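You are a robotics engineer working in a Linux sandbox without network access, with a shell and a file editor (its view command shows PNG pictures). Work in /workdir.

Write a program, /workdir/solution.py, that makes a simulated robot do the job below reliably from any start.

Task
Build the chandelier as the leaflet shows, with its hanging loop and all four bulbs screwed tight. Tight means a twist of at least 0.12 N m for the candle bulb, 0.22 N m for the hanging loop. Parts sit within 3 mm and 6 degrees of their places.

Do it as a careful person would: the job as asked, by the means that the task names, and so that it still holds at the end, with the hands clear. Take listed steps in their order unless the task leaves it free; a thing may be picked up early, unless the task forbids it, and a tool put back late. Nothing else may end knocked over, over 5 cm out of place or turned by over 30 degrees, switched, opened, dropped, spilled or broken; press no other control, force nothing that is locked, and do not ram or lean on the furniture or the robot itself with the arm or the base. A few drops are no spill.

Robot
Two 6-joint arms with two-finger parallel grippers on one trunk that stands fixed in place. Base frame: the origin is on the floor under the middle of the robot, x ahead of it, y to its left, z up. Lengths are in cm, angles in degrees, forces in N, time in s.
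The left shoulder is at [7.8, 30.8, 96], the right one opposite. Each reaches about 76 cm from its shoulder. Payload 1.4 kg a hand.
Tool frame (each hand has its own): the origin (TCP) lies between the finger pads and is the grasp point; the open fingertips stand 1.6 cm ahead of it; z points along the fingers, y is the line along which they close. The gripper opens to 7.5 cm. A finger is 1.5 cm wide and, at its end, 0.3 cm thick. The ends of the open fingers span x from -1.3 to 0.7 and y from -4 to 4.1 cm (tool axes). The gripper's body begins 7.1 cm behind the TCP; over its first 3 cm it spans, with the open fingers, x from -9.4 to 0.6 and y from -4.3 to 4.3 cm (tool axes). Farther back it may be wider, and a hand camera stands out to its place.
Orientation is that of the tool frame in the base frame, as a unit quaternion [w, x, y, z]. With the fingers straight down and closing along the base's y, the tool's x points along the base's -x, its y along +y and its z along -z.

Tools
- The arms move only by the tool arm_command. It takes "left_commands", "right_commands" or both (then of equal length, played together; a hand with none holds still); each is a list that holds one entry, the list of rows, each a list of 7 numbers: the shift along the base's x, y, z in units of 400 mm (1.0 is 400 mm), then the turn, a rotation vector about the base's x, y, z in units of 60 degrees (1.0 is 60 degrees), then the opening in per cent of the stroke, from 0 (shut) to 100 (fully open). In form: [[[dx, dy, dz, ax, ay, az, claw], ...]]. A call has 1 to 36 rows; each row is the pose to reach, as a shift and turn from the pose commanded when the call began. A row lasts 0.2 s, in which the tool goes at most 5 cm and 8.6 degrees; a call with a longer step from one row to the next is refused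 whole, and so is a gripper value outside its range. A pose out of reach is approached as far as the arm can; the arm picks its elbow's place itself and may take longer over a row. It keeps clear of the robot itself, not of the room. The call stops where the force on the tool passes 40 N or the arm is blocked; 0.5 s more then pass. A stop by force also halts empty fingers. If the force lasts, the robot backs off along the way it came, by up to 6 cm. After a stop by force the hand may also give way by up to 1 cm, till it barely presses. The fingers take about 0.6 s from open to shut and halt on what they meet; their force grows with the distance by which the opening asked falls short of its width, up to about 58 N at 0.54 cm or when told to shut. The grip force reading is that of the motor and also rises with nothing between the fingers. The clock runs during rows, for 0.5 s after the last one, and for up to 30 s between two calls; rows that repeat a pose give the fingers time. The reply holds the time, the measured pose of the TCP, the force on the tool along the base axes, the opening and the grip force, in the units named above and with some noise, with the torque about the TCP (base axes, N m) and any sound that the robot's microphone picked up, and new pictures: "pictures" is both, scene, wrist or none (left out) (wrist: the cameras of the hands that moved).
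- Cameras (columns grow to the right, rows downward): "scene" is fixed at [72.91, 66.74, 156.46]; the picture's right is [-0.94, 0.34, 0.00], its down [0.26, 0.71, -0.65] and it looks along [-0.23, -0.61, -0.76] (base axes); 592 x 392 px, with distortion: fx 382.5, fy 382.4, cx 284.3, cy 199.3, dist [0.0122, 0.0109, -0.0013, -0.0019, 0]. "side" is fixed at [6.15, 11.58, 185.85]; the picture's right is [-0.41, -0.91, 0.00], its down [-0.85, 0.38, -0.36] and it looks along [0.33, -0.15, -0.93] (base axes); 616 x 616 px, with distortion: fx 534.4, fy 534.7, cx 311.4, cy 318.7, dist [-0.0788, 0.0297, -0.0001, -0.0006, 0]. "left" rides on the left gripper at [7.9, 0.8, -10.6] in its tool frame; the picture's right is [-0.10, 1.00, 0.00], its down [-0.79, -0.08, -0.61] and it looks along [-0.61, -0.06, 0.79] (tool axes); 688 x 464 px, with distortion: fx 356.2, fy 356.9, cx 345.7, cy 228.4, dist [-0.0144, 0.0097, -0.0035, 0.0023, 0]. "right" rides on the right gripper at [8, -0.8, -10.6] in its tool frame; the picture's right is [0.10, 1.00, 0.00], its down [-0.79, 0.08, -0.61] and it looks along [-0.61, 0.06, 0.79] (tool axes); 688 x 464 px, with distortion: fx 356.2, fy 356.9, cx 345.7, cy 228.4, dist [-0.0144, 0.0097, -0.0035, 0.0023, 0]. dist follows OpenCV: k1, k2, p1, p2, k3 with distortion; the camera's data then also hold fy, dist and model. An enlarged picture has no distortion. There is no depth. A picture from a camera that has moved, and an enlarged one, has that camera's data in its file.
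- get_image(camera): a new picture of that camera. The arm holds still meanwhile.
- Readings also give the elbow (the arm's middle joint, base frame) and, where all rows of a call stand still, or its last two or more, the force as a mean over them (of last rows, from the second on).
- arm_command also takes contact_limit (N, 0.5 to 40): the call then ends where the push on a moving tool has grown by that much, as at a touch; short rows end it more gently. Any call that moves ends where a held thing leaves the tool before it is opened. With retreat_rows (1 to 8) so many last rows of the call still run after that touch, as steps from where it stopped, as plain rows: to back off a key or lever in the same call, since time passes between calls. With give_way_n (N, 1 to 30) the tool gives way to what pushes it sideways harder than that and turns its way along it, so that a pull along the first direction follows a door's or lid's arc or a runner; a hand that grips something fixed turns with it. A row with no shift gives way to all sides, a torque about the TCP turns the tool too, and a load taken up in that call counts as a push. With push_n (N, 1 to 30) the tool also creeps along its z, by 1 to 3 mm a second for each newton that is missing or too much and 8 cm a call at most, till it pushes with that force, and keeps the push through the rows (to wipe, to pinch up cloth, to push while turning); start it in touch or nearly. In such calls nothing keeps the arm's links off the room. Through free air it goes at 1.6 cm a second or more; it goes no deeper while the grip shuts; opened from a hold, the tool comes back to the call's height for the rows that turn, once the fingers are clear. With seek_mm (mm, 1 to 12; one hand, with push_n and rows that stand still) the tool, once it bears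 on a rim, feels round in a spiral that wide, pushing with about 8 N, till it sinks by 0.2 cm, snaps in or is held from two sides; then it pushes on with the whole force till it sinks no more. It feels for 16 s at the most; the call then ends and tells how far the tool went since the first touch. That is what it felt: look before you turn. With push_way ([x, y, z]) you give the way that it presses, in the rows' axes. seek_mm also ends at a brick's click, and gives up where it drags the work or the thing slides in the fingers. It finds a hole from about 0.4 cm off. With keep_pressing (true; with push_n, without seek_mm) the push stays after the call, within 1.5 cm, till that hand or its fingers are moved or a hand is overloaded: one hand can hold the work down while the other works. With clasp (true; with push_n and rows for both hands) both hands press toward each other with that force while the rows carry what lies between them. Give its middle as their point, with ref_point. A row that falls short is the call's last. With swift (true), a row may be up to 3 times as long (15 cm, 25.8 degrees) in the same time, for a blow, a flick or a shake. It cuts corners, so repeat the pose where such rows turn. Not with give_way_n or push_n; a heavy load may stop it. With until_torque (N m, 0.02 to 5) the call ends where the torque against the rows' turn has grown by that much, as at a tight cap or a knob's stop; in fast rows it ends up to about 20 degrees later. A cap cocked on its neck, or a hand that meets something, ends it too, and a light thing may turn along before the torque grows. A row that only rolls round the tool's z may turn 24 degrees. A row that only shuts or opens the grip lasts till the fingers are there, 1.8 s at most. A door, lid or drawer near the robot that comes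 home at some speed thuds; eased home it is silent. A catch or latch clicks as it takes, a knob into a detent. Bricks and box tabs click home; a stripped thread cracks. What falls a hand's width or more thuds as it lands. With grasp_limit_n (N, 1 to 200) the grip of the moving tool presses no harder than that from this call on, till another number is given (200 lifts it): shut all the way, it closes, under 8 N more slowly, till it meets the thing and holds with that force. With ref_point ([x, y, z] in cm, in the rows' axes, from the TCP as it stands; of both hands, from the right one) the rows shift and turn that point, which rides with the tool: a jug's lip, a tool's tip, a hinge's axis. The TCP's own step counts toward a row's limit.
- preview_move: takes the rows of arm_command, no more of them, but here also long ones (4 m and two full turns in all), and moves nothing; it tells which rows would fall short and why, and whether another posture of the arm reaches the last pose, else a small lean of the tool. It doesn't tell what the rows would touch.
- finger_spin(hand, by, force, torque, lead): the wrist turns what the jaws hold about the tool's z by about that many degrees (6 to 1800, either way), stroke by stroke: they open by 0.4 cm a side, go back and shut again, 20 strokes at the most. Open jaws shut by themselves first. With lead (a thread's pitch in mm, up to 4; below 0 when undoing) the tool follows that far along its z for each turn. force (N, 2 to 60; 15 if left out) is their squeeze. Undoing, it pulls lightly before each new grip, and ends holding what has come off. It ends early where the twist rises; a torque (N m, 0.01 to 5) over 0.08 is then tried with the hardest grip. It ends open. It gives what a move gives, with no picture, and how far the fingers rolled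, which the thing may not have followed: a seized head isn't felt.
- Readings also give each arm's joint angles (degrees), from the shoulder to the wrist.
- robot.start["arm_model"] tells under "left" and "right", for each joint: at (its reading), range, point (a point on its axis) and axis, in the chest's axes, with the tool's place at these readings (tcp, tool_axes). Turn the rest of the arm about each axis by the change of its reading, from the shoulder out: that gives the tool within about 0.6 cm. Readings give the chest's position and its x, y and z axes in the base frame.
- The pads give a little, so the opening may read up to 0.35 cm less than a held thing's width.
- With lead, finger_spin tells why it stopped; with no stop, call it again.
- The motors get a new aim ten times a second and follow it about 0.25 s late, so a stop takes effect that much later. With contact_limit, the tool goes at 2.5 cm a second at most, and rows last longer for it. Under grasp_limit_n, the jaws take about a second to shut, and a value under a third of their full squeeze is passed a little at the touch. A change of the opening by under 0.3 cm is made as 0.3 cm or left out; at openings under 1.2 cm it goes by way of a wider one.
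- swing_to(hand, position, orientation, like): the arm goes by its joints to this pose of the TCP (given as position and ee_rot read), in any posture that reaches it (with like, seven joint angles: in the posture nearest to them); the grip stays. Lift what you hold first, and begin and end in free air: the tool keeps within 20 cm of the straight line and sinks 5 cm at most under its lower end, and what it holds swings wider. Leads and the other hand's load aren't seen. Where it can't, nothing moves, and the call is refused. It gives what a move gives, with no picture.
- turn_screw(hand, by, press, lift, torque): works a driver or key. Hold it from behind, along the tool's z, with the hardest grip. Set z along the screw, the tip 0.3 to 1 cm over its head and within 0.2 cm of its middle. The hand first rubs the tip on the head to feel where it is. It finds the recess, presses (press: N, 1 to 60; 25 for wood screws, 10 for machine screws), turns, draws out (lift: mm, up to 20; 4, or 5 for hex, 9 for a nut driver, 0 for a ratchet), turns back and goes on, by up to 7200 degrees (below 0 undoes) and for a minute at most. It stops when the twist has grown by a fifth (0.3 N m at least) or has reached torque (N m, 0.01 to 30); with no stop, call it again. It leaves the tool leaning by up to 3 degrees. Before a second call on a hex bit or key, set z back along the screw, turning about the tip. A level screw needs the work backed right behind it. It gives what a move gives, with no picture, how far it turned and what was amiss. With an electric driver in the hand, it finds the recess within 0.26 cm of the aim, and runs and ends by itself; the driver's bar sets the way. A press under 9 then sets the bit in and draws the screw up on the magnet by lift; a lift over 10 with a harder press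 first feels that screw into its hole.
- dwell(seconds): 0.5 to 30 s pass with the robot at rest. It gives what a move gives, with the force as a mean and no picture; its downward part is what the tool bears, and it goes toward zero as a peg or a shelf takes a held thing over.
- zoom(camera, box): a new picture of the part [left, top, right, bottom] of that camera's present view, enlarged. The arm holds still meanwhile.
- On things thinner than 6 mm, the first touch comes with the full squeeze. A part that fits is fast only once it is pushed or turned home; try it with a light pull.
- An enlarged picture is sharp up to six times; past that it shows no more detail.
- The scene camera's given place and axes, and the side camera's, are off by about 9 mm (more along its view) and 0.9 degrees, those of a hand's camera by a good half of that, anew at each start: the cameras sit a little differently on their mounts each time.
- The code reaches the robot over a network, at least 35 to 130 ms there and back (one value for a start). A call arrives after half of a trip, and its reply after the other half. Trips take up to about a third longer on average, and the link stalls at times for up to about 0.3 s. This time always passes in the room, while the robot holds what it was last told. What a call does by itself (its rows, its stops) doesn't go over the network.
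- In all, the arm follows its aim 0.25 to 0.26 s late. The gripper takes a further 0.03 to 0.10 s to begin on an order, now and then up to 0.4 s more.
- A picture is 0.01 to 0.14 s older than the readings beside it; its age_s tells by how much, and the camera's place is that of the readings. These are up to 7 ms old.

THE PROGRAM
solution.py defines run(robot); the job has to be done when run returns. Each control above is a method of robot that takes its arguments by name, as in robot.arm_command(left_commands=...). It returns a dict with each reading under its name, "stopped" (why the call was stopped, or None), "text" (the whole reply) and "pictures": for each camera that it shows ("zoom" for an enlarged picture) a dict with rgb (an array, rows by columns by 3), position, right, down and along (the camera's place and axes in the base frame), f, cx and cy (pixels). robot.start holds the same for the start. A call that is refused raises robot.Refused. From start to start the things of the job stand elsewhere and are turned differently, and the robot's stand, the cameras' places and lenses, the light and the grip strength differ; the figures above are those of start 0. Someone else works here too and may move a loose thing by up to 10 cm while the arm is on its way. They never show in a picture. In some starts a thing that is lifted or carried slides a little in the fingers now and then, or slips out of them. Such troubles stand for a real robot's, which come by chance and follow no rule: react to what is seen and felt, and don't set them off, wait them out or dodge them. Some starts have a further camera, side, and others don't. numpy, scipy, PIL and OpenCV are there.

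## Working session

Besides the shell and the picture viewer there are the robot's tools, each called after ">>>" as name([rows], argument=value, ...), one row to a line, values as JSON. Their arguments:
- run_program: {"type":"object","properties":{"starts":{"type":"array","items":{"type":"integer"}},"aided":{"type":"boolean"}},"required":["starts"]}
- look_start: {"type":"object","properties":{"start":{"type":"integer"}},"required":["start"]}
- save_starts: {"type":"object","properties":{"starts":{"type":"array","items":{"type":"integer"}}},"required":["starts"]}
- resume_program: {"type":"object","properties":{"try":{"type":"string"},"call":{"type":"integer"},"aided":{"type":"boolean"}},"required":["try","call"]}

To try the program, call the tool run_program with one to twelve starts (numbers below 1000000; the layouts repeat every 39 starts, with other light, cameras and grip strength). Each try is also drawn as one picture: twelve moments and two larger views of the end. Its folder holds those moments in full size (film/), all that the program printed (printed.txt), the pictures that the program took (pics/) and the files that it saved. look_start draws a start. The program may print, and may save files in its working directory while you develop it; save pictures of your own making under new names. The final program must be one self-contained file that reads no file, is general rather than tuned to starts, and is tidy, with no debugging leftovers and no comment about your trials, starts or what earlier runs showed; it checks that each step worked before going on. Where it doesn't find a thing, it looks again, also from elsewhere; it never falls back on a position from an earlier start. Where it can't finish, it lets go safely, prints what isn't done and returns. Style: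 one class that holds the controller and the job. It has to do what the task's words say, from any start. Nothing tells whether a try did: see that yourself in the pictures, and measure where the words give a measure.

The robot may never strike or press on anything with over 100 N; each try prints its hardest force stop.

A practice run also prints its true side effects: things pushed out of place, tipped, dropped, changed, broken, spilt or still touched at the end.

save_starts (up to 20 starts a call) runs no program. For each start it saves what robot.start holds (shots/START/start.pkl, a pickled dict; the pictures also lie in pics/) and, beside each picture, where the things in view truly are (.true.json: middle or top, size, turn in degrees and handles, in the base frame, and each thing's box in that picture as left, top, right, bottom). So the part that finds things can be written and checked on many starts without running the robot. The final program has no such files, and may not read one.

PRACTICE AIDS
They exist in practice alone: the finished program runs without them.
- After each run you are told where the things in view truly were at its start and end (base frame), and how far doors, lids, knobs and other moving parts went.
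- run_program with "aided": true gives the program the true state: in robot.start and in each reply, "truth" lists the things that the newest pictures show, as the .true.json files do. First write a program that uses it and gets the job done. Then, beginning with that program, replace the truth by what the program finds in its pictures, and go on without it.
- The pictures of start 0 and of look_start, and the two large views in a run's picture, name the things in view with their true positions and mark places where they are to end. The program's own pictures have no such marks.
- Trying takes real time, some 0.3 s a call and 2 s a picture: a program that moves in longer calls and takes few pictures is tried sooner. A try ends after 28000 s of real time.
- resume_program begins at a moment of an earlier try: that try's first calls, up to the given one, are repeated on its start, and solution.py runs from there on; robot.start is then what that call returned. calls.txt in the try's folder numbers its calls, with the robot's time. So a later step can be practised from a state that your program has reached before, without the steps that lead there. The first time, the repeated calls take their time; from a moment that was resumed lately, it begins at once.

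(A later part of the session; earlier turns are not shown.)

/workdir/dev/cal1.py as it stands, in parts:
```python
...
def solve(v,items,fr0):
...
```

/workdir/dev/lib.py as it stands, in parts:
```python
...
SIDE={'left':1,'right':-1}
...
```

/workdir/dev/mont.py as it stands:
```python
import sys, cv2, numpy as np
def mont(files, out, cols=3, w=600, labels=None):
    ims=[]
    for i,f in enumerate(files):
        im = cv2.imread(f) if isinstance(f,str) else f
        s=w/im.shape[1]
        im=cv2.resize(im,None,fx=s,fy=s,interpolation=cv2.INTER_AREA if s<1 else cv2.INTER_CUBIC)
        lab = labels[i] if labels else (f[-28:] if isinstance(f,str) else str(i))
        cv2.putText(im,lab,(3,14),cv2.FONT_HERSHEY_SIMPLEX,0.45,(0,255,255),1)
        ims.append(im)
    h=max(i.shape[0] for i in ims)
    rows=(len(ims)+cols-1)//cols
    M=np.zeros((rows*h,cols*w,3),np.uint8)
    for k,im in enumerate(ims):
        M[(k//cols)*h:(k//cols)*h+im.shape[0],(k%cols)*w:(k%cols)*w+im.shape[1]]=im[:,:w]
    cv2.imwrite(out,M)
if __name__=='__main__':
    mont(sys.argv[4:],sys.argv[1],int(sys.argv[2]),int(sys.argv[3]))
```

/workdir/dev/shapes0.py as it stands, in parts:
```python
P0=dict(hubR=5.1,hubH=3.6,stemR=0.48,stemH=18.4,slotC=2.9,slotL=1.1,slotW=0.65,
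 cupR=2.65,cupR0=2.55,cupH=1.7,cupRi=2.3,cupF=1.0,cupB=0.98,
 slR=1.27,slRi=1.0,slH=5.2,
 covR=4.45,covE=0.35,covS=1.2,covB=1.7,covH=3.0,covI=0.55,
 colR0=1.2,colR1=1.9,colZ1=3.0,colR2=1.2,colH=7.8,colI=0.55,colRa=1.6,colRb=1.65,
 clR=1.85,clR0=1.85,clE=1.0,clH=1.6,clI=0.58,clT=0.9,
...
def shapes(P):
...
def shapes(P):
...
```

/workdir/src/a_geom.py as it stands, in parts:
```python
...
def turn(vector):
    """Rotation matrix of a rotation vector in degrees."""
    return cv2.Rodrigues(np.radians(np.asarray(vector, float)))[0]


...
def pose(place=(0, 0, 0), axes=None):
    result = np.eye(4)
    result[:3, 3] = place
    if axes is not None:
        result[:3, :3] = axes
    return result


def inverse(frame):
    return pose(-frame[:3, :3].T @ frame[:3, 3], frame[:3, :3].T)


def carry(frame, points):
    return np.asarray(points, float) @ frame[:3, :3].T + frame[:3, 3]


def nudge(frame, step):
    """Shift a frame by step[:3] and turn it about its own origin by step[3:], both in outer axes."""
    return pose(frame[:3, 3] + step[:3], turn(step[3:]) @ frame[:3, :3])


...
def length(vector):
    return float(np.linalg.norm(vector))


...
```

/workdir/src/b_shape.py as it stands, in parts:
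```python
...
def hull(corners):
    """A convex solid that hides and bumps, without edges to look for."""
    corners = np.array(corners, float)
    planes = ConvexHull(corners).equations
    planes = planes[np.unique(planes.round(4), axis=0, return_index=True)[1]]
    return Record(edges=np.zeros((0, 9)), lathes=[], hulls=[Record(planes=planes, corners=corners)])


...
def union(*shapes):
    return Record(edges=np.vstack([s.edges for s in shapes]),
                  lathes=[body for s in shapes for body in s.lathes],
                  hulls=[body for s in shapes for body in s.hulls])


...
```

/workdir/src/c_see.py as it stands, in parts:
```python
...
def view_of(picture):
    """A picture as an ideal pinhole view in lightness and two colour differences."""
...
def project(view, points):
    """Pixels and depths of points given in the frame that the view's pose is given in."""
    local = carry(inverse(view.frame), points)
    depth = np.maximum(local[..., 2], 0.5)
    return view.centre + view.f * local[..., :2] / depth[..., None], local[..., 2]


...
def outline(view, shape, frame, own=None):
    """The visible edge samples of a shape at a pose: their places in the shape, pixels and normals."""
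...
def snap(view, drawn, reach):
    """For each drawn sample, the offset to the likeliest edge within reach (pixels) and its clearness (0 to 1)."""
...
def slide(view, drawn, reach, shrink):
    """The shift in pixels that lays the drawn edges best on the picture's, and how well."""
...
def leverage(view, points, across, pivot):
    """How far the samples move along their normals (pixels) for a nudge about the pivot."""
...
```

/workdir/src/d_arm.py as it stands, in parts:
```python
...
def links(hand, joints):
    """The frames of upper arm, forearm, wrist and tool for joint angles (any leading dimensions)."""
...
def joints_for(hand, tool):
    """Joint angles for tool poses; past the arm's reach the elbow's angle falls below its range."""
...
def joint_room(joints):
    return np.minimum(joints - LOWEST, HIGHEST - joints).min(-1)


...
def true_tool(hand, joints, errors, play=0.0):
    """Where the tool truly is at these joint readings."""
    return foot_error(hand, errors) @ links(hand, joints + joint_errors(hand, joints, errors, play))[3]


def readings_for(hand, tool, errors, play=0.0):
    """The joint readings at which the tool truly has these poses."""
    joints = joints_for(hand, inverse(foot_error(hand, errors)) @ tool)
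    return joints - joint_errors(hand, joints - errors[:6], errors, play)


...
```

```bash
cd /workdir/dev; python - <<'E'
import pickle
L=pickle.load(open('../runs/007_start0/log.pkl','rb'))
print(len(L))
for e in L[5:7]: print(e['name'],e['tag'],e['reply']['text'], e['reply'].keys())
E
python fr1.py
```

```text
124
arm_command  t: 4.8
left_position: [28.78, 42.59, 97.09]
left_ee_rot: [0.0, 0.0, 1.0, 0.005]
left_force: [1.1, 0.4, -0.1]
left_torque: [0.02, 0.01, -0.03]
left_opening: 7.5
left_grasp_force: 0.0
left_joint angles: [-24.6, 5.7, 0.0, 100.6, 73.4, 90.5, -24.5]
left_elbow: [10.19, 31.9, 122.28]
right_position: [40.12, -12.29, 106.03]
right_ee_rot: [0.087, 0.202, 0.95, 0.221]
right_force: [-1.5, -1.2, -0.3]
right_torque: [-0.02, 0.04, 0.02]
right_opening: 7.5
right_grasp_force: 0.0
right_joint angles: [15.5, 13.2, 0.0, 76.0, 69.3, 72.3, 42.8]
right_elbow: [13.69, -27.8, 121.7]
right joints allow a turn about the tool's z of: [70.0, -170.0]
chest position: [-0.0, -0.01, 96.0]
chest axes: [[1.0, 0.0, 0.0], [0.0, 1.0, 0.0], [0.0, 0.0, 1.0]] dict_keys(['stopped', 'text', 't', 'left_position', 'left_ee_rot', 'left_force', 'left_torque', 'left_opening', 'left_grasp_force', 'left_joint angles', 'left_elbow', 'right_position', 'right_ee_rot', 'right_force', 'right_torque', 'right_opening', 'right_grasp_force', 'right_joint angles', 'right_elbow', "right joints allow a turn about the tool's z of", 'chest position', 'chest axes', 'pictures'])
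arm_command  t: 6.3
left_position: [28.78, 42.59, 97.09]
left_ee_rot: [0.0, 0.0, 1.0, 0.005]
left_force: [-0.2, -0.1, 0.1]
left_mean force: [-0.06, -0.3, -0.14]
left_torque: [0.02, -0.02, 0.01]
left_opening: 7.5
left_grasp_force: 0.0
left_joint angles: [-24.6, 5.7, 0.0, 100.6, 73.4, 90.5, -24.5]
left_elbow: [10.19, 31.9, 122.28]
right_position: [40.12, -12.24, 106.03]
right_ee_rot: [0.087, 0.202, 0.95, 0.222]
right_force: [-2.2, -1.6, -1.4]
right_mean force: [-2.59, -1.23, -1.43]
right_torque: [-0.05, 0.04, 0.05]
right_opening: 7.5
right_grasp_force: 0.1
right_joint angles: [15.6, 13.2, 0.0, 76.0, 69.3, 72.3, 42.9]
right_elbow: [13.69, -27.8, 121.7]
right joints allow a turn about the tool's z of: [70.0, -170.0]
chest position: [-0.0, -0.01, 96.0]
chest axes: [[1.0, 0.0, 0.0], [0.0, 1.0, 0.0], [0.0, 0.0, 1.0]] dict_keys(['stopped', 'text', 't', 'left_position', 'left_ee_rot', 'left_force', 'left_mean force', 'left_torque', 'left_opening', 'left_grasp_force', 'left_joint angles', 'left_elbow', 'right_position', 'right_ee_rot', 'right_force', 'right_mean force', 'right_torque', 'right_opening', 'right_grasp_force', 'right_joint angles', 'right_elbow', "right joints allow a turn about the tool's z of", 'chest position', 'chest axes', 'pictures'])
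0 left [  7.95   0.71 -10.67 -34.67  -3.44  45.12] [0.05 0.03 0.02 0.04 0.07 0.03]
   1 ['0.23±0.14', '0.48±0.20', '0.14±0.37', '0.33±0.26', '0.07±0.02', '0.40±0.18'] ['0.27', '0.33', '0.28', '0.09', '0.05', '0.34']
   -1 ['-0.21±0.14', '-0.23±0.43', '-0.50±0.31', '-0.26±0.16', '0.01±0.11', '-0.35±0.14'] ['-0.21', '-0.68', '-0.20', '-0.22', '-0.15', '-0.23']
0 right [  7.98  -0.77 -10.63 -34.73   3.39  45.07] [0.04 0.06 0.02 0.06 0.05 0.04]
   1 ['0.21±0.13', '0.40±0.22', '0.31±0.21', '0.20±0.22', '0.05±0.19', '0.36±0.15'] ['0.18', '0.44', '0.38', '0.26', '0.11', '0.31']
   -1 ['-0.18±0.10', '-0.36±0.24', '-0.47±0.18', '-0.27±0.21', '-0.12±0.18', '-0.22±0.19'] ['-0.19', '-0.61', '-0.28', '-0.17', '-0.12', '-0.32']
6 left [  7.94   0.73 -10.66 -34.72  -3.4   45.08] [0.03 0.03 0.03 0.04 0.04 0.03]
   1 ['0.13±0.12', '0.43±0.26', '0.17±0.52', '0.26±0.32', '0.26±0.01', '0.21±0.20'] ['0.14', '0.56', '0.36', '0.15', '-0.01', '0.28']
   -1 ['-0.35±0.19', '-0.33±0.42', '-0.47±0.47', '-0.41±0.24', '0.29±0.00', '-0.36±0.14'] ['-0.30', '-0.74', '-0.44', '-0.12', '-0.22', '-0.36']
6 right [  7.97  -0.77 -10.63 -34.73   3.4   45.07] [0.03 0.04 0.02 0.03 0.06 0.03]
   1 ['0.21±0.17', '0.46±0.24', '0.43±0.12', '0.40±0.30', '0.09±0.26', '0.22±0.20'] ['0.11', '0.22', '0.52', '0.20', '0.09', '0.13']
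   -1 ['-0.20±0.22', '-0.46±0.29', '-0.49±0.23', '-0.37±0.27', '-0.07±0.16', '-0.29±0.21'] ['-0.22', '-0.74', '-0.17', '-0.29', '-0.26', '-0.30']
[ 49.98  12.23 -12.38   0.37] [ 0.01  0.58 -0.53  0.11]
[-0.11  0.57 -0.33 -0.12] [ 0.13  0.59 -0.74  0.35]
[ 0.11 -0.11 -0.17  0.17] [ 0.15  0.72 -0.77  0.42]
[ 0.01  0.34 -0.47  0.44] [ 0.15  0.5  -0.33  0.05]
[-0.01  0.19 -0.1  -0.1 ] [ 0.12  0.66 -0.69  0.26]
[-0.01  0.32 -0.56  0.24] [ 0.1   0.69 -0.6   0.14]
[-0.04  0.56 -0.7   0.14] [ 0.1   0.48 -0.37  0.12]
[-0.02  0.21 -0.23 -0.09] [ 0.09  0.63 -0.62  0.33]
[-0.06  0.43 -0.49  0.17] [ 0.11  0.55 -0.61  0.28]
[ 0.01  0.26 -0.47  0.09] [ 0.07  0.65 -0.63  0.32]
[ 0.    0.31 -0.56  0.25] [ 0.03  0.7  -0.56  0.21]
[-0.01  0.27 -0.26 -0.02] [ 0.01  0.78 -0.8   0.36]
[0. 0. 0. 0.] [ 0.04  0.42 -0.3   0.22]
[ 0.02 -0.02  0.03 -0.01] [0.06 0.08 0.16 0.1 ]
[ 0.05 -0.04  0.53 -0.02] [ 0.05 -0.23  0.11 -0.01]
[-0.04 -0.11  0.44 -0.12] [ 0.12 -0.48  0.15 -0.01]
[ 0.08 -0.13  0.2   0.06] [ 0.07 -0.7   0.42 -0.19]
[-0.02 -0.34  0.43 -0.09] [ 0.12 -0.72  0.46 -0.22]
[ 0.03 -0.24  0.32  0.03] [ 0.13 -0.83  0.61 -0.36]
[-0.01 -0.37  0.56 -0.19] [ 0.18 -0.81  0.51 -0.28]
[ 0.26 -0.16  0.19 -0.03] [ 0.16 -0.6   0.25 -0.24]
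[ 0.1   0.02 -0.05  0.03] [ 0.31 -0.57  0.23 -0.25]
[ 0.26  0.01  0.04 -0.04] [ 0.29 -0.52  0.12 -0.19]
[ 0.3  -0.04 -0.01  0.06] [ 0.23 -0.42  0.06 -0.22]
[ 0.22  0.11 -0.08  0.08] [ 0.25 -0.47  0.06 -0.29]
[ 0.25  0.02 -0.07  0.05] [ 0.24 -0.43  0.05 -0.32]
[ 0.23 -0.15  0.15 -0.12] [ 0.25 -0.22 -0.18 -0.18]
[ 0.1   0.1  -0.11  0.01] [ 0.39 -0.25 -0.16 -0.17]
[-0.05  0.01 -0.01  0.  ] [ 0.2  -0.33 -0.06 -0.2 ]
[-0.09 -0.05  0.06 -0.02] [ 0.05 -0.34 -0.04 -0.2 ]
[-0.03  0.05 -0.09  0.06] [-0.16 -0.45  0.12 -0.28]
[-0.05 -0.01  0.02 -0.  ] [-0.35 -0.5   0.19 -0.29]
[-0.35  0.01  0.01 -0.02] [-0.24 -0.56  0.25 -0.29]
[-0.26 -0.06  0.06  0.  ] [-0.23 -0.56  0.27 -0.31]
[-0.28 -0.02  0.05 -0.03] [-0.19 -0.59  0.29 -0.3 ]
[-0.17  0.03 -0.02 -0.01] [-0.27 -0.68  0.38 -0.3 ]
[-0.03 -0.04 -0.06  0.1 ] [-0.24 -0.6   0.04 -0.05]
[-0.06 -0.08  0.09 -0.  ] [-0.18 -0.47 -0.44  0.31]
[ 0.02  0.08 -0.38  0.41] [-0.2  -0.5  -0.47  0.26]
[ 0.01  0.06 -0.49  0.32] [-0.21 -0.51 -0.39  0.3 ]
```

```bash
cd /workdir/dev; cat > base.py <<'E'
import sys,pickle,json,time,traceback
sys.path.insert(0,'/workdir/dev')
for _f in ('a_geom','b_shape','c_see','d_arm'): exec(open(f'/workdir/src/{_f}.py').read())
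np.set_printoptions(precision=2,suppress=True,linewidth=170)
CAL,MOUNT=pickle.load(open('/workdir/dev/CAL.pkl','rb'))
LAG=np.array([0.22,0.55,0.5,0.3,0.13,0.3])
def quatR(q): return Rotation.from_quat([q[1],q[2],q[3],q[0]]).as_matrix()
class Exp:
    def __init__(s,robot,start):
        s.r=robot;s.st=dict(robot.start);s.log=[];s.err={h:CAL[start,h] for h in SIDE}
        s.claw={h:s.st[h+'_opening']/7.5*100 for h in SIDE};s.aimed={h:s.read(h) for h in SIDE};s.play={h:0. for h in SIDE};s.n=0
        s.side={h:np.zeros(6) for h in SIDE}
    def call(s,name,tag='',**k):
        r=getattr(s.r,name)(**k);s.n+=1
        s.st.update({a:b for a,b in r.items() if a!='pictures'})
        s.log.append(dict(n=s.n,name=name,tag=tag,args=k,reply=r,state={a:b for a,b in s.st.items() if a not in ('pictures','arm_model','text')},play=dict(s.play)))
        return r
    def save(s): pickle.dump(s.log,open('log.pkl','wb'))
    def read(s,h): return pose(s.st[h+'_position'],quatR(s.st[h+'_ee_rot']))
    def q(s,h): return joints_for(h,s.read(h))
    def tool(s,h): return true_tool(h,s.q(h),s.err[h],s.play[h])
    def follow(s,h,Q,claw=None,hold=0,lag=1.0,**k):
        Q=np.array(Q);q0=s.q(h);side=s.side[h].copy();C=[];ref=q0.copy()
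        for q in Q:
            mv=np.abs(q-ref)>0.04;side=np.where(mv,np.sign(q-ref),side);ref=np.where(mv,q,ref);C.append(q+lag*LAG*side)
        s.side[h]=side;s.play[h]=side[0]
        if claw is not None: s.claw[h]=claw
        T=list(links(h,np.array(C))[3]);T+=[T[-1]]*hold
        while T:
            part,T=T[:36],T[36:]
            rows=[[*(gap(t,s.aimed[h])/([40]*3+[60]*3)).tolist(),float(s.claw[h])] for t in part]
            r=s.call('arm_command',**{h+'_commands':[rows]},**k)
            if r['stopped'] or 'push_n' in k or 'give_way_n' in k: s.aimed[h]=s.read(h);s.side[h]*=0;break
            s.aimed[h]=part[-1]
        return r
    def glide(s,h,goal,step=2.0,start=None,**k):
        t0=s.tool(h) if start is None else start;g=gap(goal,t0);n=int(max(1,np.ceil(length(g[:3])/step),np.ceil(length(g[3:])/6)))
        T=np.array([nudge(t0,g*(i+1)/n) for i in range(n)]);Q=readings_for(h,T,s.err[h],0)
        d=Q[-1,0]-s.q(h)[0];pl=np.sign(d) if abs(d)>0.3 else s.play[h]
        Q=readings_for(h,T,s.err[h],pl)
        assert joint_room(Q).min()>-1.5,('limit',Q[-1],joint_room(Q))
        return s.follow(h,Q,**k)
    def jmove(s,h,goal,**k):
        q0=s.q(h);q1=readings_for(h,goal,s.err[h],0) if np.ndim(goal)==2 else goal
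        assert joint_room(q1)>-1,('limit',q1)
        T=links(h,q0+(q1-q0)*np.linspace(0,1,21)[:,None])[3];g=np.array([gap(b,a) for a,b in zip(T,T[1:])])
        n=int(np.ceil(max(np.linalg.norm(g[:,:3],axis=1).max()*20/3.5,np.linalg.norm(g[:,3:],axis=1).max()*20/7,1)))
        return s.follow(h,q0+(q1-q0)*(np.arange(1,n+1)/n)[:,None],**k)
    def grip(s,h,claw,n=1,**k):
        s.claw[h]=claw;return s.call('arm_command',**{h+'_commands':[[[0,0,0,0,0,0,float(claw)]]*n]},**k)
    def view(s,h,tag='',at=None,half=4):
        if at is None: p=s.call('get_image',tag,camera=h)['pictures'][h]
        else:
            cam=s.tool(h)@nudge(MOUNT[h],s.err[h][15:]);l=carry(inverse(cam),at);u=np.array([345.7,228.4])+356.2*l[:2]/l[2];a=np.array([688/464,1])*half*356.2/l[2]
            a=np.minimum(a,[344,232]);u=np.clip(u,a,[688,464]-a)
            p=s.call('zoom',tag,camera=h,box=[int(round(x)) for x in np.r_[u-a,u+a]])['pictures']['zoom']
        v=view_of(p);v.tool=true_tool(h,joints_for(h,v.frame@inverse(MOUNT[h])),s.err[h],s.play[h]);v.frame=v.tool@nudge(MOUNT[h],s.err[h][15:]);s.log[-1]['cam']=v.frame;s.log[-1]['tool']=v.tool
        return v
    def fixed(s,c,at,half,tag=''):
        p=s.cams[c];v=view_of(p);u,z=project(v,np.array(at,float));a=v.size/v.size[1]*half*v.f/z;u=np.clip(u,a,v.size-a)
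        return s.call('zoom',tag,camera=c,box=[int(round(x)) for x in np.r_[u-a,u+a]])['pictures']['zoom']
    def say(s,h,msg,goal=None):
        st=s.st;print(s.n,msg,'t',st['t'],'p',s.tool(h)[:3,3] if goal is None else gap(s.tool(h),goal),'F',st[h+'_force'],'op',st[h+'_opening'],st[h+'_grasp_force'],st['stopped'] or '',*[l for l in st['text'].split('\n') if l and not l.strip().startswith(('left_','right_','chest','t:','left joints','right joints'))])
def runner(go,start):
    def run(robot):
        E=Exp(robot,start);E.cams=pickle.load(open(f'/workdir/shots/{start}/start.pkl','rb'))['pictures']
        try: go(E)
        finally: E.save()
    return run
E
cat > e4.py <<'E'
import sys; sys.path.insert(0,'/workdir/dev')
from base import *
def go(E):
    h='right';rng=np.random.default_rng(0)
    print(E.call('preview_move',right_commands=[[[0,0,0,0,0,0,100]]])['text'])
    print(E.call('preview_move',right_commands=[[[2,0,0,0,0,0,100]]])['text'])
    for k in range(16):
        G=pose([rng.uniform(30,42),rng.uniform(-62,-35),rng.uniform(88,92)],aim(rng.uniform(-50,30),rng.uniform(0,30)))
        E.jmove(h,nudge(G,np.r_[0,0,4,0,0,0]))
        step=(1,0.4)[k%2]
        E.glide(h,G,step,hold=k//2%2*2);e0=gap(E.tool(h),G);lag=joints_for(h,E.aimed[h])-E.q(h)
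        G2=nudge(G,np.r_[0,0,-0.5,0,0,0]);E.glide(h,G2,0.25,start=G);e1=gap(E.tool(h),G2)
        E.glide(h,G2);e2=gap(E.tool(h),G2)
        print(k,e0[:3],e1[:3],e2[:3],lag,E.side[h])
run=runner(go,0)
E
cp e4.py ../solution.py
```

```text
(no output)
```

>>> run_program(starts=[0])

```text
start 0: the program ran to its end; ended at 91 s after 66 calls; force stops 0; side effects: none; picture: runs/008_start0/film.png
truly, at the start (base frame, cm): chandelier hub middle [36.3, -8.4, 83.2], turned 24.0 degrees; chandelier arm middle [33.5, 20.9, 80.7], turned 90.0 degrees; candle cup middle [61.3, 13.6, 74.8], turned -15.0 degrees; candle sleeve middle [68.5, -33.2, 76.6], turned -89.0 degrees; chandelier arm middle [38.7, 20.9, 80.7], turned 90.0 degrees; candle cup middle [48.0, 45.9, 74.8], turned 95.0 degrees; candle sleeve middle [51.6, -29.0, 76.6], turned -50.0 degrees; chandelier arm middle [43.9, 20.9, 80.7], turned 90.0 degrees; candle cup middle [66.3, -0.5, 74.8], turned 49.0 degrees; candle sleeve middle [36.9, -58.6, 76.6], turned -65.0 degrees; chandelier arm middle [49.1, 20.9, 80.7], turned 90.0 degrees; candle cup middle [43.8, 4.5, 74.8], turned -42.0 degrees; candle sleeve middle [58.5, -37.4, 76.6], turned 82.0 degrees; hub cover middle [36.7, -43.9, 75.5], turned -35.0 degrees; oak column middle [36.8, -19.1, 77.9], turned 99.0 degrees; brass collar middle [60.1, -22.1, 74.8], turned 79.0 degrees
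truly, at the end (base frame, cm): chandelier hub middle [36.3, -8.4, 83.2], turned 24.0 degrees; chandelier arm middle [33.5, 20.9, 80.7], turned 90.0 degrees; candle cup middle [61.3, 13.6, 74.8], turned -15.0 degrees; candle sleeve middle [68.5, -33.2, 76.6], turned -89.0 degrees; chandelier arm middle [38.7, 20.9, 80.7], turned 90.0 degrees; candle cup middle [48.0, 45.9, 74.8], turned 95.0 degrees; candle sleeve middle [51.6, -29.0, 76.6], turned -50.0 degrees; chandelier arm middle [43.9, 20.9, 80.7], turned 90.0 degrees; candle cup middle [66.3, -0.5, 74.8], turned 49.0 degrees; candle sleeve middle [36.9, -58.6, 76.6], turned -65.0 degrees; chandelier arm middle [49.1, 20.9, 80.7], turned 90.0 degrees; candle cup middle [43.8, 4.5, 74.8], turned -42.0 degrees; candle sleeve middle [58.5, -37.4, 76.6], turned 82.0 degrees; hub cover middle [36.7, -43.9, 75.5], turned -35.0 degrees; oak column middle [36.8, -19.1, 77.9], turned 99.0 degrees; brass collar middle [60.1, -22.1, 74.8], turned 79.0 degrees
every row is in reach
right hand would fall short: row 1 (row 1: joint 4 at its end (1 is at the shoulder); short by 68.5 cm and 0.0 degrees; no clear posture reaches the last pose from here)
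0 [-0.    0.17 -0.05] [-0.04  0.18  0.03] [ 0.07 -0.04  0.02] [ 0.12  0.58  0.38 -0.4   0.36  0.33] [-1.  1. -1. -1.  1.  1.]
1 [-0.11  0.04 -0.12] [-0.11  0.07 -0.1 ] [-0.03  0.03 -0.1 ] [ 0.22  0.65  0.12 -0.12 -0.11 -0.06] [ 1.  1. -1. -1.  1.  1.]
2 [-0.14  0.    0.01] [-0.11 -0.01  0.11] [-0.07  0.07  0.02] [-0.12  0.7   0.31 -0.37  0.15 -0.11] [ 1.  1.  1. -1. -1.  1.]
3 [-0.13  0.06 -0.05] [-0.12  0.05 -0.1 ] [-0.09  0.02 -0.1 ] [ 0.16  0.78  0.13 -0.21  0.08  0.24] [-1.  1. -1.  1. -1.  1.]
4 [-0.14 -0.01 -0.08] [-0.03  0.04 -0.01] [ 0.14 -0.12 -0.11] [ 0.18  0.81 -0.06  0.1   0.18  0.54] [-1.  1. -1. -1. -1.  1.]
5 [-0.06  0.08 -0.04] [-0.13  0.09 -0.06] [ 0.    0.01 -0.07] [ 0.09  0.45  0.56 -0.54  0.14  0.35] [-1.  1. -1. -1.  1.  1.]
6 [-0.18  0.02 -0.01] [-0.19 -0.01 -0.  ] [-0.16 -0.02 -0.03] [-0.18  0.78  0.16 -0.31 -0.32  0.24] [ 1.  1.  1. -1. -1.  1.]
7 [-0.07  0.05 -0.  ] [-0.08  0.02 -0.08] [-0.07 -0.01 -0.11] [ 0.04  0.47  0.59 -0.62  0.24 -0.09] [ 1. -1.  1. -1.  1.  1.]
8 [-0.09 -0.02  0.04] [-0.07 -0.   -0.11] [-0.05  0.13  0.11] [-0.01  0.31  0.96 -0.93  0.45 -0.02] [ 1. -1. -1.  1.  1.  1.]
9 [-0.03  0.13  0.09] [-0.06  0.05  0.07] [-0.05 -0.03 -0.07] [-0.13  0.84  0.26 -0.3   0.04  0.15] [-1.  1. -1.  1. -1.  1.]
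10 [ 0.01 -0.04  0.1 ] [-0.03  0.    0.1 ] [-0.08 -0.   -0.29] [-0.2   0.6   0.64 -0.38 -0.09  0.  ] [-1. -1.  1. -1. -1.  1.]
11 [-0.11 -0.06  0.01] [-0.09  0.    0.07] [-0.09  0.01  0.07] [ 0.3   0.58  0.46 -0.4  -0.28 -0.05] [ 1.  1.  1. -1. -1.  1.]
12 [-0.11 -0.03  0.02] [-0.1  -0.02  0.07] [-0.08  0.05 -0.02] [-0.09  0.8   0.16 -0.12 -0.11 -0.13] [ 1.  1. -1.  1. -1.  1.]
13 [-0.02  0.02 -0.02] [-0.05  0.05 -0.1 ] [-0.04  0.04  0.02] [ 0.28 -0.45  0.29 -0.19  0.32  0.39] [ 1.  1. -1.  1.  1.  1.]
14 [-0.1  -0.   -0.09] [-0.1   0.08 -0.07] [-0.07  0.05 -0.05] [ 0.22  0.68  0.14 -0.12 -0.15 -0.01] [-1.  1. -1.  1. -1.  1.]
15 [-0.06 -0.04 -0.06] [-0.08  0.06 -0.08] [-0.01 -0.03 -0.2 ] [-0.15  0.47  0.47 -0.36 -0.17 -0.1 ] [ 1.  1. -1. -1.  1.  1.]
```

```bash
cd /workdir/dev; cat >> base.py <<'E'
exec(open('/workdir/dev/shapes0.py').read())
P=dict(P0);P.update(json.load(open('/workdir/dev/P2.json')));P.update({k:v for k,v in json.load(open('/workdir/dev/P.json')).items() if k.startswith('cup')});P['cupZ']=0.75
S=shapes(P)
def hand_blocker(tool,op):
    w=op/2-0.15
    f=[hull([(x,s*(w+y),z) for x,y,z in[(-0.8,0,1.7),(0.9,0,1.7),(0.9,0.7,1.7),(-0.8,0.7,1.7),(0.9,0,-7),(0.9,3.3,-7),(-9.5,0,-5.3),(-9.5,3,-5.3),(0.9,1.2,-1.3)]]) for s in(1,-1)]
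    return Record(shape=union(*f,hull(list(itertools.product((-9.6,0.8),(-7,7),(-6.3,-12))))),frame=tool)
def fit(views,shape,frame,spread,coarse=0,reaches=(0.25,0.2,0.15,0.1,0.1,0.06,0.06,0.04,0.04)):
    f0=frame.copy();W=np.diag(np.array(spread,float)**-2) if np.ndim(spread)==1 else spread
    if coarse:
        v=views[0];d=outline(v,shape,frame);px=v.f/d.depth.mean();sh,sc=slide(v,d,coarse*px,max(1,int(px/12)))
        J=leverage(v,carry(frame,d.points),d.across,frame[:3,3]);frame=nudge(frame,np.linalg.solve(J.T@J/px**2*20+W,J.T@(d.across@sh)/px**2*20))
    for rc in reaches:
        H=W.copy();g=-W@gap(frame,f0);ws=[]
        for v in views:
            d=outline(v,shape,frame)
            if len(d.pixels)<8: continue
            px=v.f/d.depth.mean();reach=max(1.5,rc*px);off,w=snap(v,d,reach);w=w/(1+(off/(reach*0.4))**2)**2;ws.append(w)
            J=leverage(v,carry(frame,d.points),d.across,frame[:3,3]);w=w/(reach*0.8)**2;H+=J.T@(J*w[:,None]);g+=J.T@(w*off)
        frame=nudge(frame,np.linalg.solve(H,g))
    return frame,round(float(np.concatenate(ws).mean()),2),sum(map(len,ws))
def draw(view,items,col=(0,255,0)):
    im=view.rgb[:,:,::-1].copy()
    for sh,fr in items:
        for p in outline(view,sh,fr).pixels: cv2.circle(im,tuple(np.round(p*16).astype(int)),14,col,-1,cv2.LINE_AA,4)
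    return im
def look(E,h,kind,frame,spread,half,tag,mid=(0,0,0),block=(),coarse=0.6):
    v=E.view(h,tag,carry(frame,mid),half);v.blockers=[hand_blocker(v.tool,E.st[h+'_opening'])]+[Record(shape=S[k],frame=f) for k,f in block]
    f,sc,n=fit([v],S[kind],frame,spread,coarse);print('  look',tag,gap(f,frame),sc,n);cv2.imwrite(f'{E.n:03d}_{tag}.png',draw(v,[(S[kind],f)]));return f
def inhand(E,h,kind,held,spread,half,tag,mid=(0,0,0)):
    v=E.view(h,tag,carry(E.tool(h)@held,mid),half);v.frame=inverse(v.tool)@v.frame;v.blockers=[hand_blocker(np.eye(4),E.st[h+'_opening'])]
    f,sc,n=fit([v],S[kind],held,spread,0.3);print('  inhand',tag,gap(f,held),sc,n);cv2.imwrite(f'{E.n:03d}_{tag}.png',draw(v,[(S[kind],f)]));return f
def up(T,z): return nudge(T,np.r_[0,0,z,0,0,0])
def back(T,d): return T@pose([0,0,-d])
FLAT=[1,1,0.03,0.05,0.05,5]
def descend(E,h,G,d0=3,d1=0.5):
    "hover d0 -> d1 above G with feedback; returns the aim offset"
    E.glide(h,up(G,d0+1.5));off=np.zeros(6);prev=up(G,d0+1.5)
    for d in (d0,(d0+d1)/2,d1):
        nxt=nudge(up(G,d),off);E.glide(h,nxt,0.5,start=prev);prev=nxt;e=gap(E.tool(h),up(G,d));off-=e*0.7;print('   desc',d,e)
    return off,prev
E
cat > e5.py <<'E'
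import sys; sys.path.insert(0,'/workdir/dev')
from base import *
def go(E):
    h='left';K='chandelier arm'
    A=pose([33.5,15.95,74.6],turn(Z*90));H=pose([36.3,-8.4,74],turn(Z*24))
    G=pose(carry(A,[9.6,0,10.2]),aim(0,22))
    E.jmove(h,back(G,7),claw=60)
    A=look(E,h,K,A,[1,1,0.3,0.05,0.05,3],8,'arm',(5,0,6))
    G=pose(carry(A,[9.6,0,10.2]),aim(0,22))
    E.glide(h,G,1.0,contact_limit=15);E.say(h,'at',G)
    E.grip(h,0);E.say(h,'shut',G)
    held=inverse(E.tool(h))@A
    E.glide(h,up(G,7),1.0);E.say(h,'lifted')
    held=inhand(E,h,K,held,[.3,.1,.3,2,3,3],9,'held',(5,0,5))
    E.view(h,'tenon',carry(E.tool(h)@held,[0,0,2.5]),2.5)
    E.fixed('scene',carry(E.tool(h)@held,[4,0,5]),9,'scene')
    T=H@pose([3,0,0])
    E.jmove(h,pose([44,10,97],aim(-30,22)))
    E.jmove(h,up(T,5)@inverse(held))
    H=look(E,h,'chandelier hub',H,FLAT,6,'hub',(0,0,3.6),[(K,E.tool(h)@held)])
    held=inhand(E,h,K,held,[.3,.1,.3,2,3,3],8,'held',(5,0,5))
    T=H@pose([3,0,0]);G=T@inverse(held)
    off,prev=descend(E,h,G,4.5,3.0)
    E.view(h,'before',carry(T,[0,0,3.6]),2.5)
    E.glide(h,nudge(up(G,-0.3),off),0.3,start=prev,contact_limit=6);E.say(h,'down',G)
    E.view(h,'after',carry(T,[0,0,3.6]),2.5);E.view(h)
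run=runner(go,0)
E
cp e5.py ../solution.py
```

```text
(no output)
```

>>> run_program(starts=[0])

```text
start 0: the program ran to its end; ended at 18 s after 20 calls; force stops 0; side effects: lamp arm0 is still touched; picture: runs/009_start0/film.png
truly, at the start (base frame, cm): chandelier hub middle [36.3, -8.4, 83.2], turned 24.0 degrees; chandelier arm middle [33.5, 20.9, 80.7], turned 90.0 degrees; candle cup middle [61.3, 13.6, 74.8], turned -15.0 degrees; candle sleeve middle [68.5, -33.2, 76.6], turned -89.0 degrees; chandelier arm middle [38.7, 20.9, 80.7], turned 90.0 degrees; candle cup middle [48.0, 45.9, 74.8], turned 95.0 degrees; candle sleeve middle [51.6, -29.0, 76.6], turned -50.0 degrees; chandelier arm middle [43.9, 20.9, 80.7], turned 90.0 degrees; candle cup middle [66.3, -0.5, 74.8], turned 49.0 degrees; candle sleeve middle [36.9, -58.6, 76.6], turned -65.0 degrees; chandelier arm middle [49.1, 20.9, 80.7], turned 90.0 degrees; candle cup middle [43.8, 4.5, 74.8], turned -42.0 degrees; candle sleeve middle [58.5, -37.4, 76.6], turned 82.0 degrees; hub cover middle [36.7, -43.9, 75.5], turned -35.0 degrees; oak column middle [36.8, -19.1, 77.9], turned 99.0 degrees; brass collar middle [60.1, -22.1, 74.8], turned 79.0 degrees
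truly, at the end (base frame, cm): chandelier hub middle [36.3, -8.4, 83.2], turned 24.0 degrees; chandelier arm middle [43.3, -5.0, 82.5], turned 24.0 degrees; candle cup middle [61.3, 13.6, 74.8], turned -15.0 degrees; candle sleeve middle [68.5, -33.2, 76.6], turned -89.0 degrees; chandelier arm middle [38.7, 20.9, 80.7], turned 90.0 degrees; candle cup middle [48.0, 45.9, 74.8], turned 95.0 degrees; candle sleeve middle [51.6, -29.0, 76.6], turned -50.0 degrees; chandelier arm middle [43.9, 20.9, 80.7], turned 90.0 degrees; candle cup middle [66.3, -0.5, 74.8], turned 49.0 degrees; candle sleeve middle [36.9, -58.6, 76.6], turned -65.0 degrees; chandelier arm middle [49.1, 20.9, 80.7], turned 90.0 degrees; candle cup middle [43.8, 4.5, 74.8], turned -42.0 degrees; candle sleeve middle [58.5, -37.4, 76.6], turned 82.0 degrees; hub cover middle [36.7, -43.9, 75.5], turned -35.0 degrees; oak column middle [36.8, -19.1, 77.9], turned 99.0 degrees; brass collar middle [60.1, -22.1, 74.8], turned 79.0 degrees
  look arm [ 0.06  0.13  0.03 -0.01 -0.02  0.05] 0.57 341
3 at t 5.5 p [-0.12  0.08 -0.13  0.12  0.14  0.02] F [0.0, -1.3, 2.5] op 4.5 0.1 
4 shut t 7.0 p [-0.12 -0.02 -0.11 -0.08  0.15 -0.13] F [-0.3, -0.1, 2.1] op 1.66 58.2 
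5 lifted t 9.1 p [33.23 25.8  91.54] F [-1.3, -0.8, -4.5] op 1.66 58.2 
  inhand held [-0.01  0.   -0.06  0.21  0.18  0.07] 0.61 286
  look hub [-0.07 -0.15  0.02 -0.01  0.   -0.4 ] 0.42 143
  inhand held [-0.    0.01 -0.02 -0.01 -0.27  0.09] 0.55 286
   desc 4.5 [-0.2   0.31 -0.67  0.92  0.76  0.26]
   desc 3.75 [-0.12  0.2  -0.45  0.84  0.36 -0.01]
   desc 3.0 [-0.09 -0.04 -0.16  0.11  0.18 -0.13]
18 down t 17.9 p [-0.27  0.16  2.45  0.68  0.65  0.06] F [-2.0, 1.0, -1.6] op 1.66 58.0 stopped in row 2 (left hand): the force on the tool changed by as much as was asked; the commanded pose now lies on the row's line, as far along as the tool got stopped in row 2 (left hand): the force on the tool changed by as much as was asked; the commanded pose now lies on the row's line, as far along as the tool got
```

```bash
cd /workdir/runs/009_start0; ls . pics | head -50; python ../../dev/mont.py ../../dev/m1.png 3 660 0*.png $(ls pics/*.png | grep -v 000_ | sed -n '3,4p;7,9p')
```

```text
.:
002_arm.png
006_held.png
011_hub.png
012_held.png
calls.txt
film
film.png
log.pkl
pics
printed.txt
solution.py

pics:
000_left.json
000_left.png
000_right.json
000_right.png
000_scene.json
000_scene.png
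000_side.json
000_side.png
002_zoom.json
002_zoom.png
007_zoom.json
007_zoom.png
008_zoom.json
008_zoom.png
009_zoom.json
009_zoom.png
013_zoom.json
013_zoom.png
014_zoom.json
014_zoom.png
020_zoom.json
020_zoom.png
022_zoom.json
022_zoom.png
023_left.json
023_left.png
```

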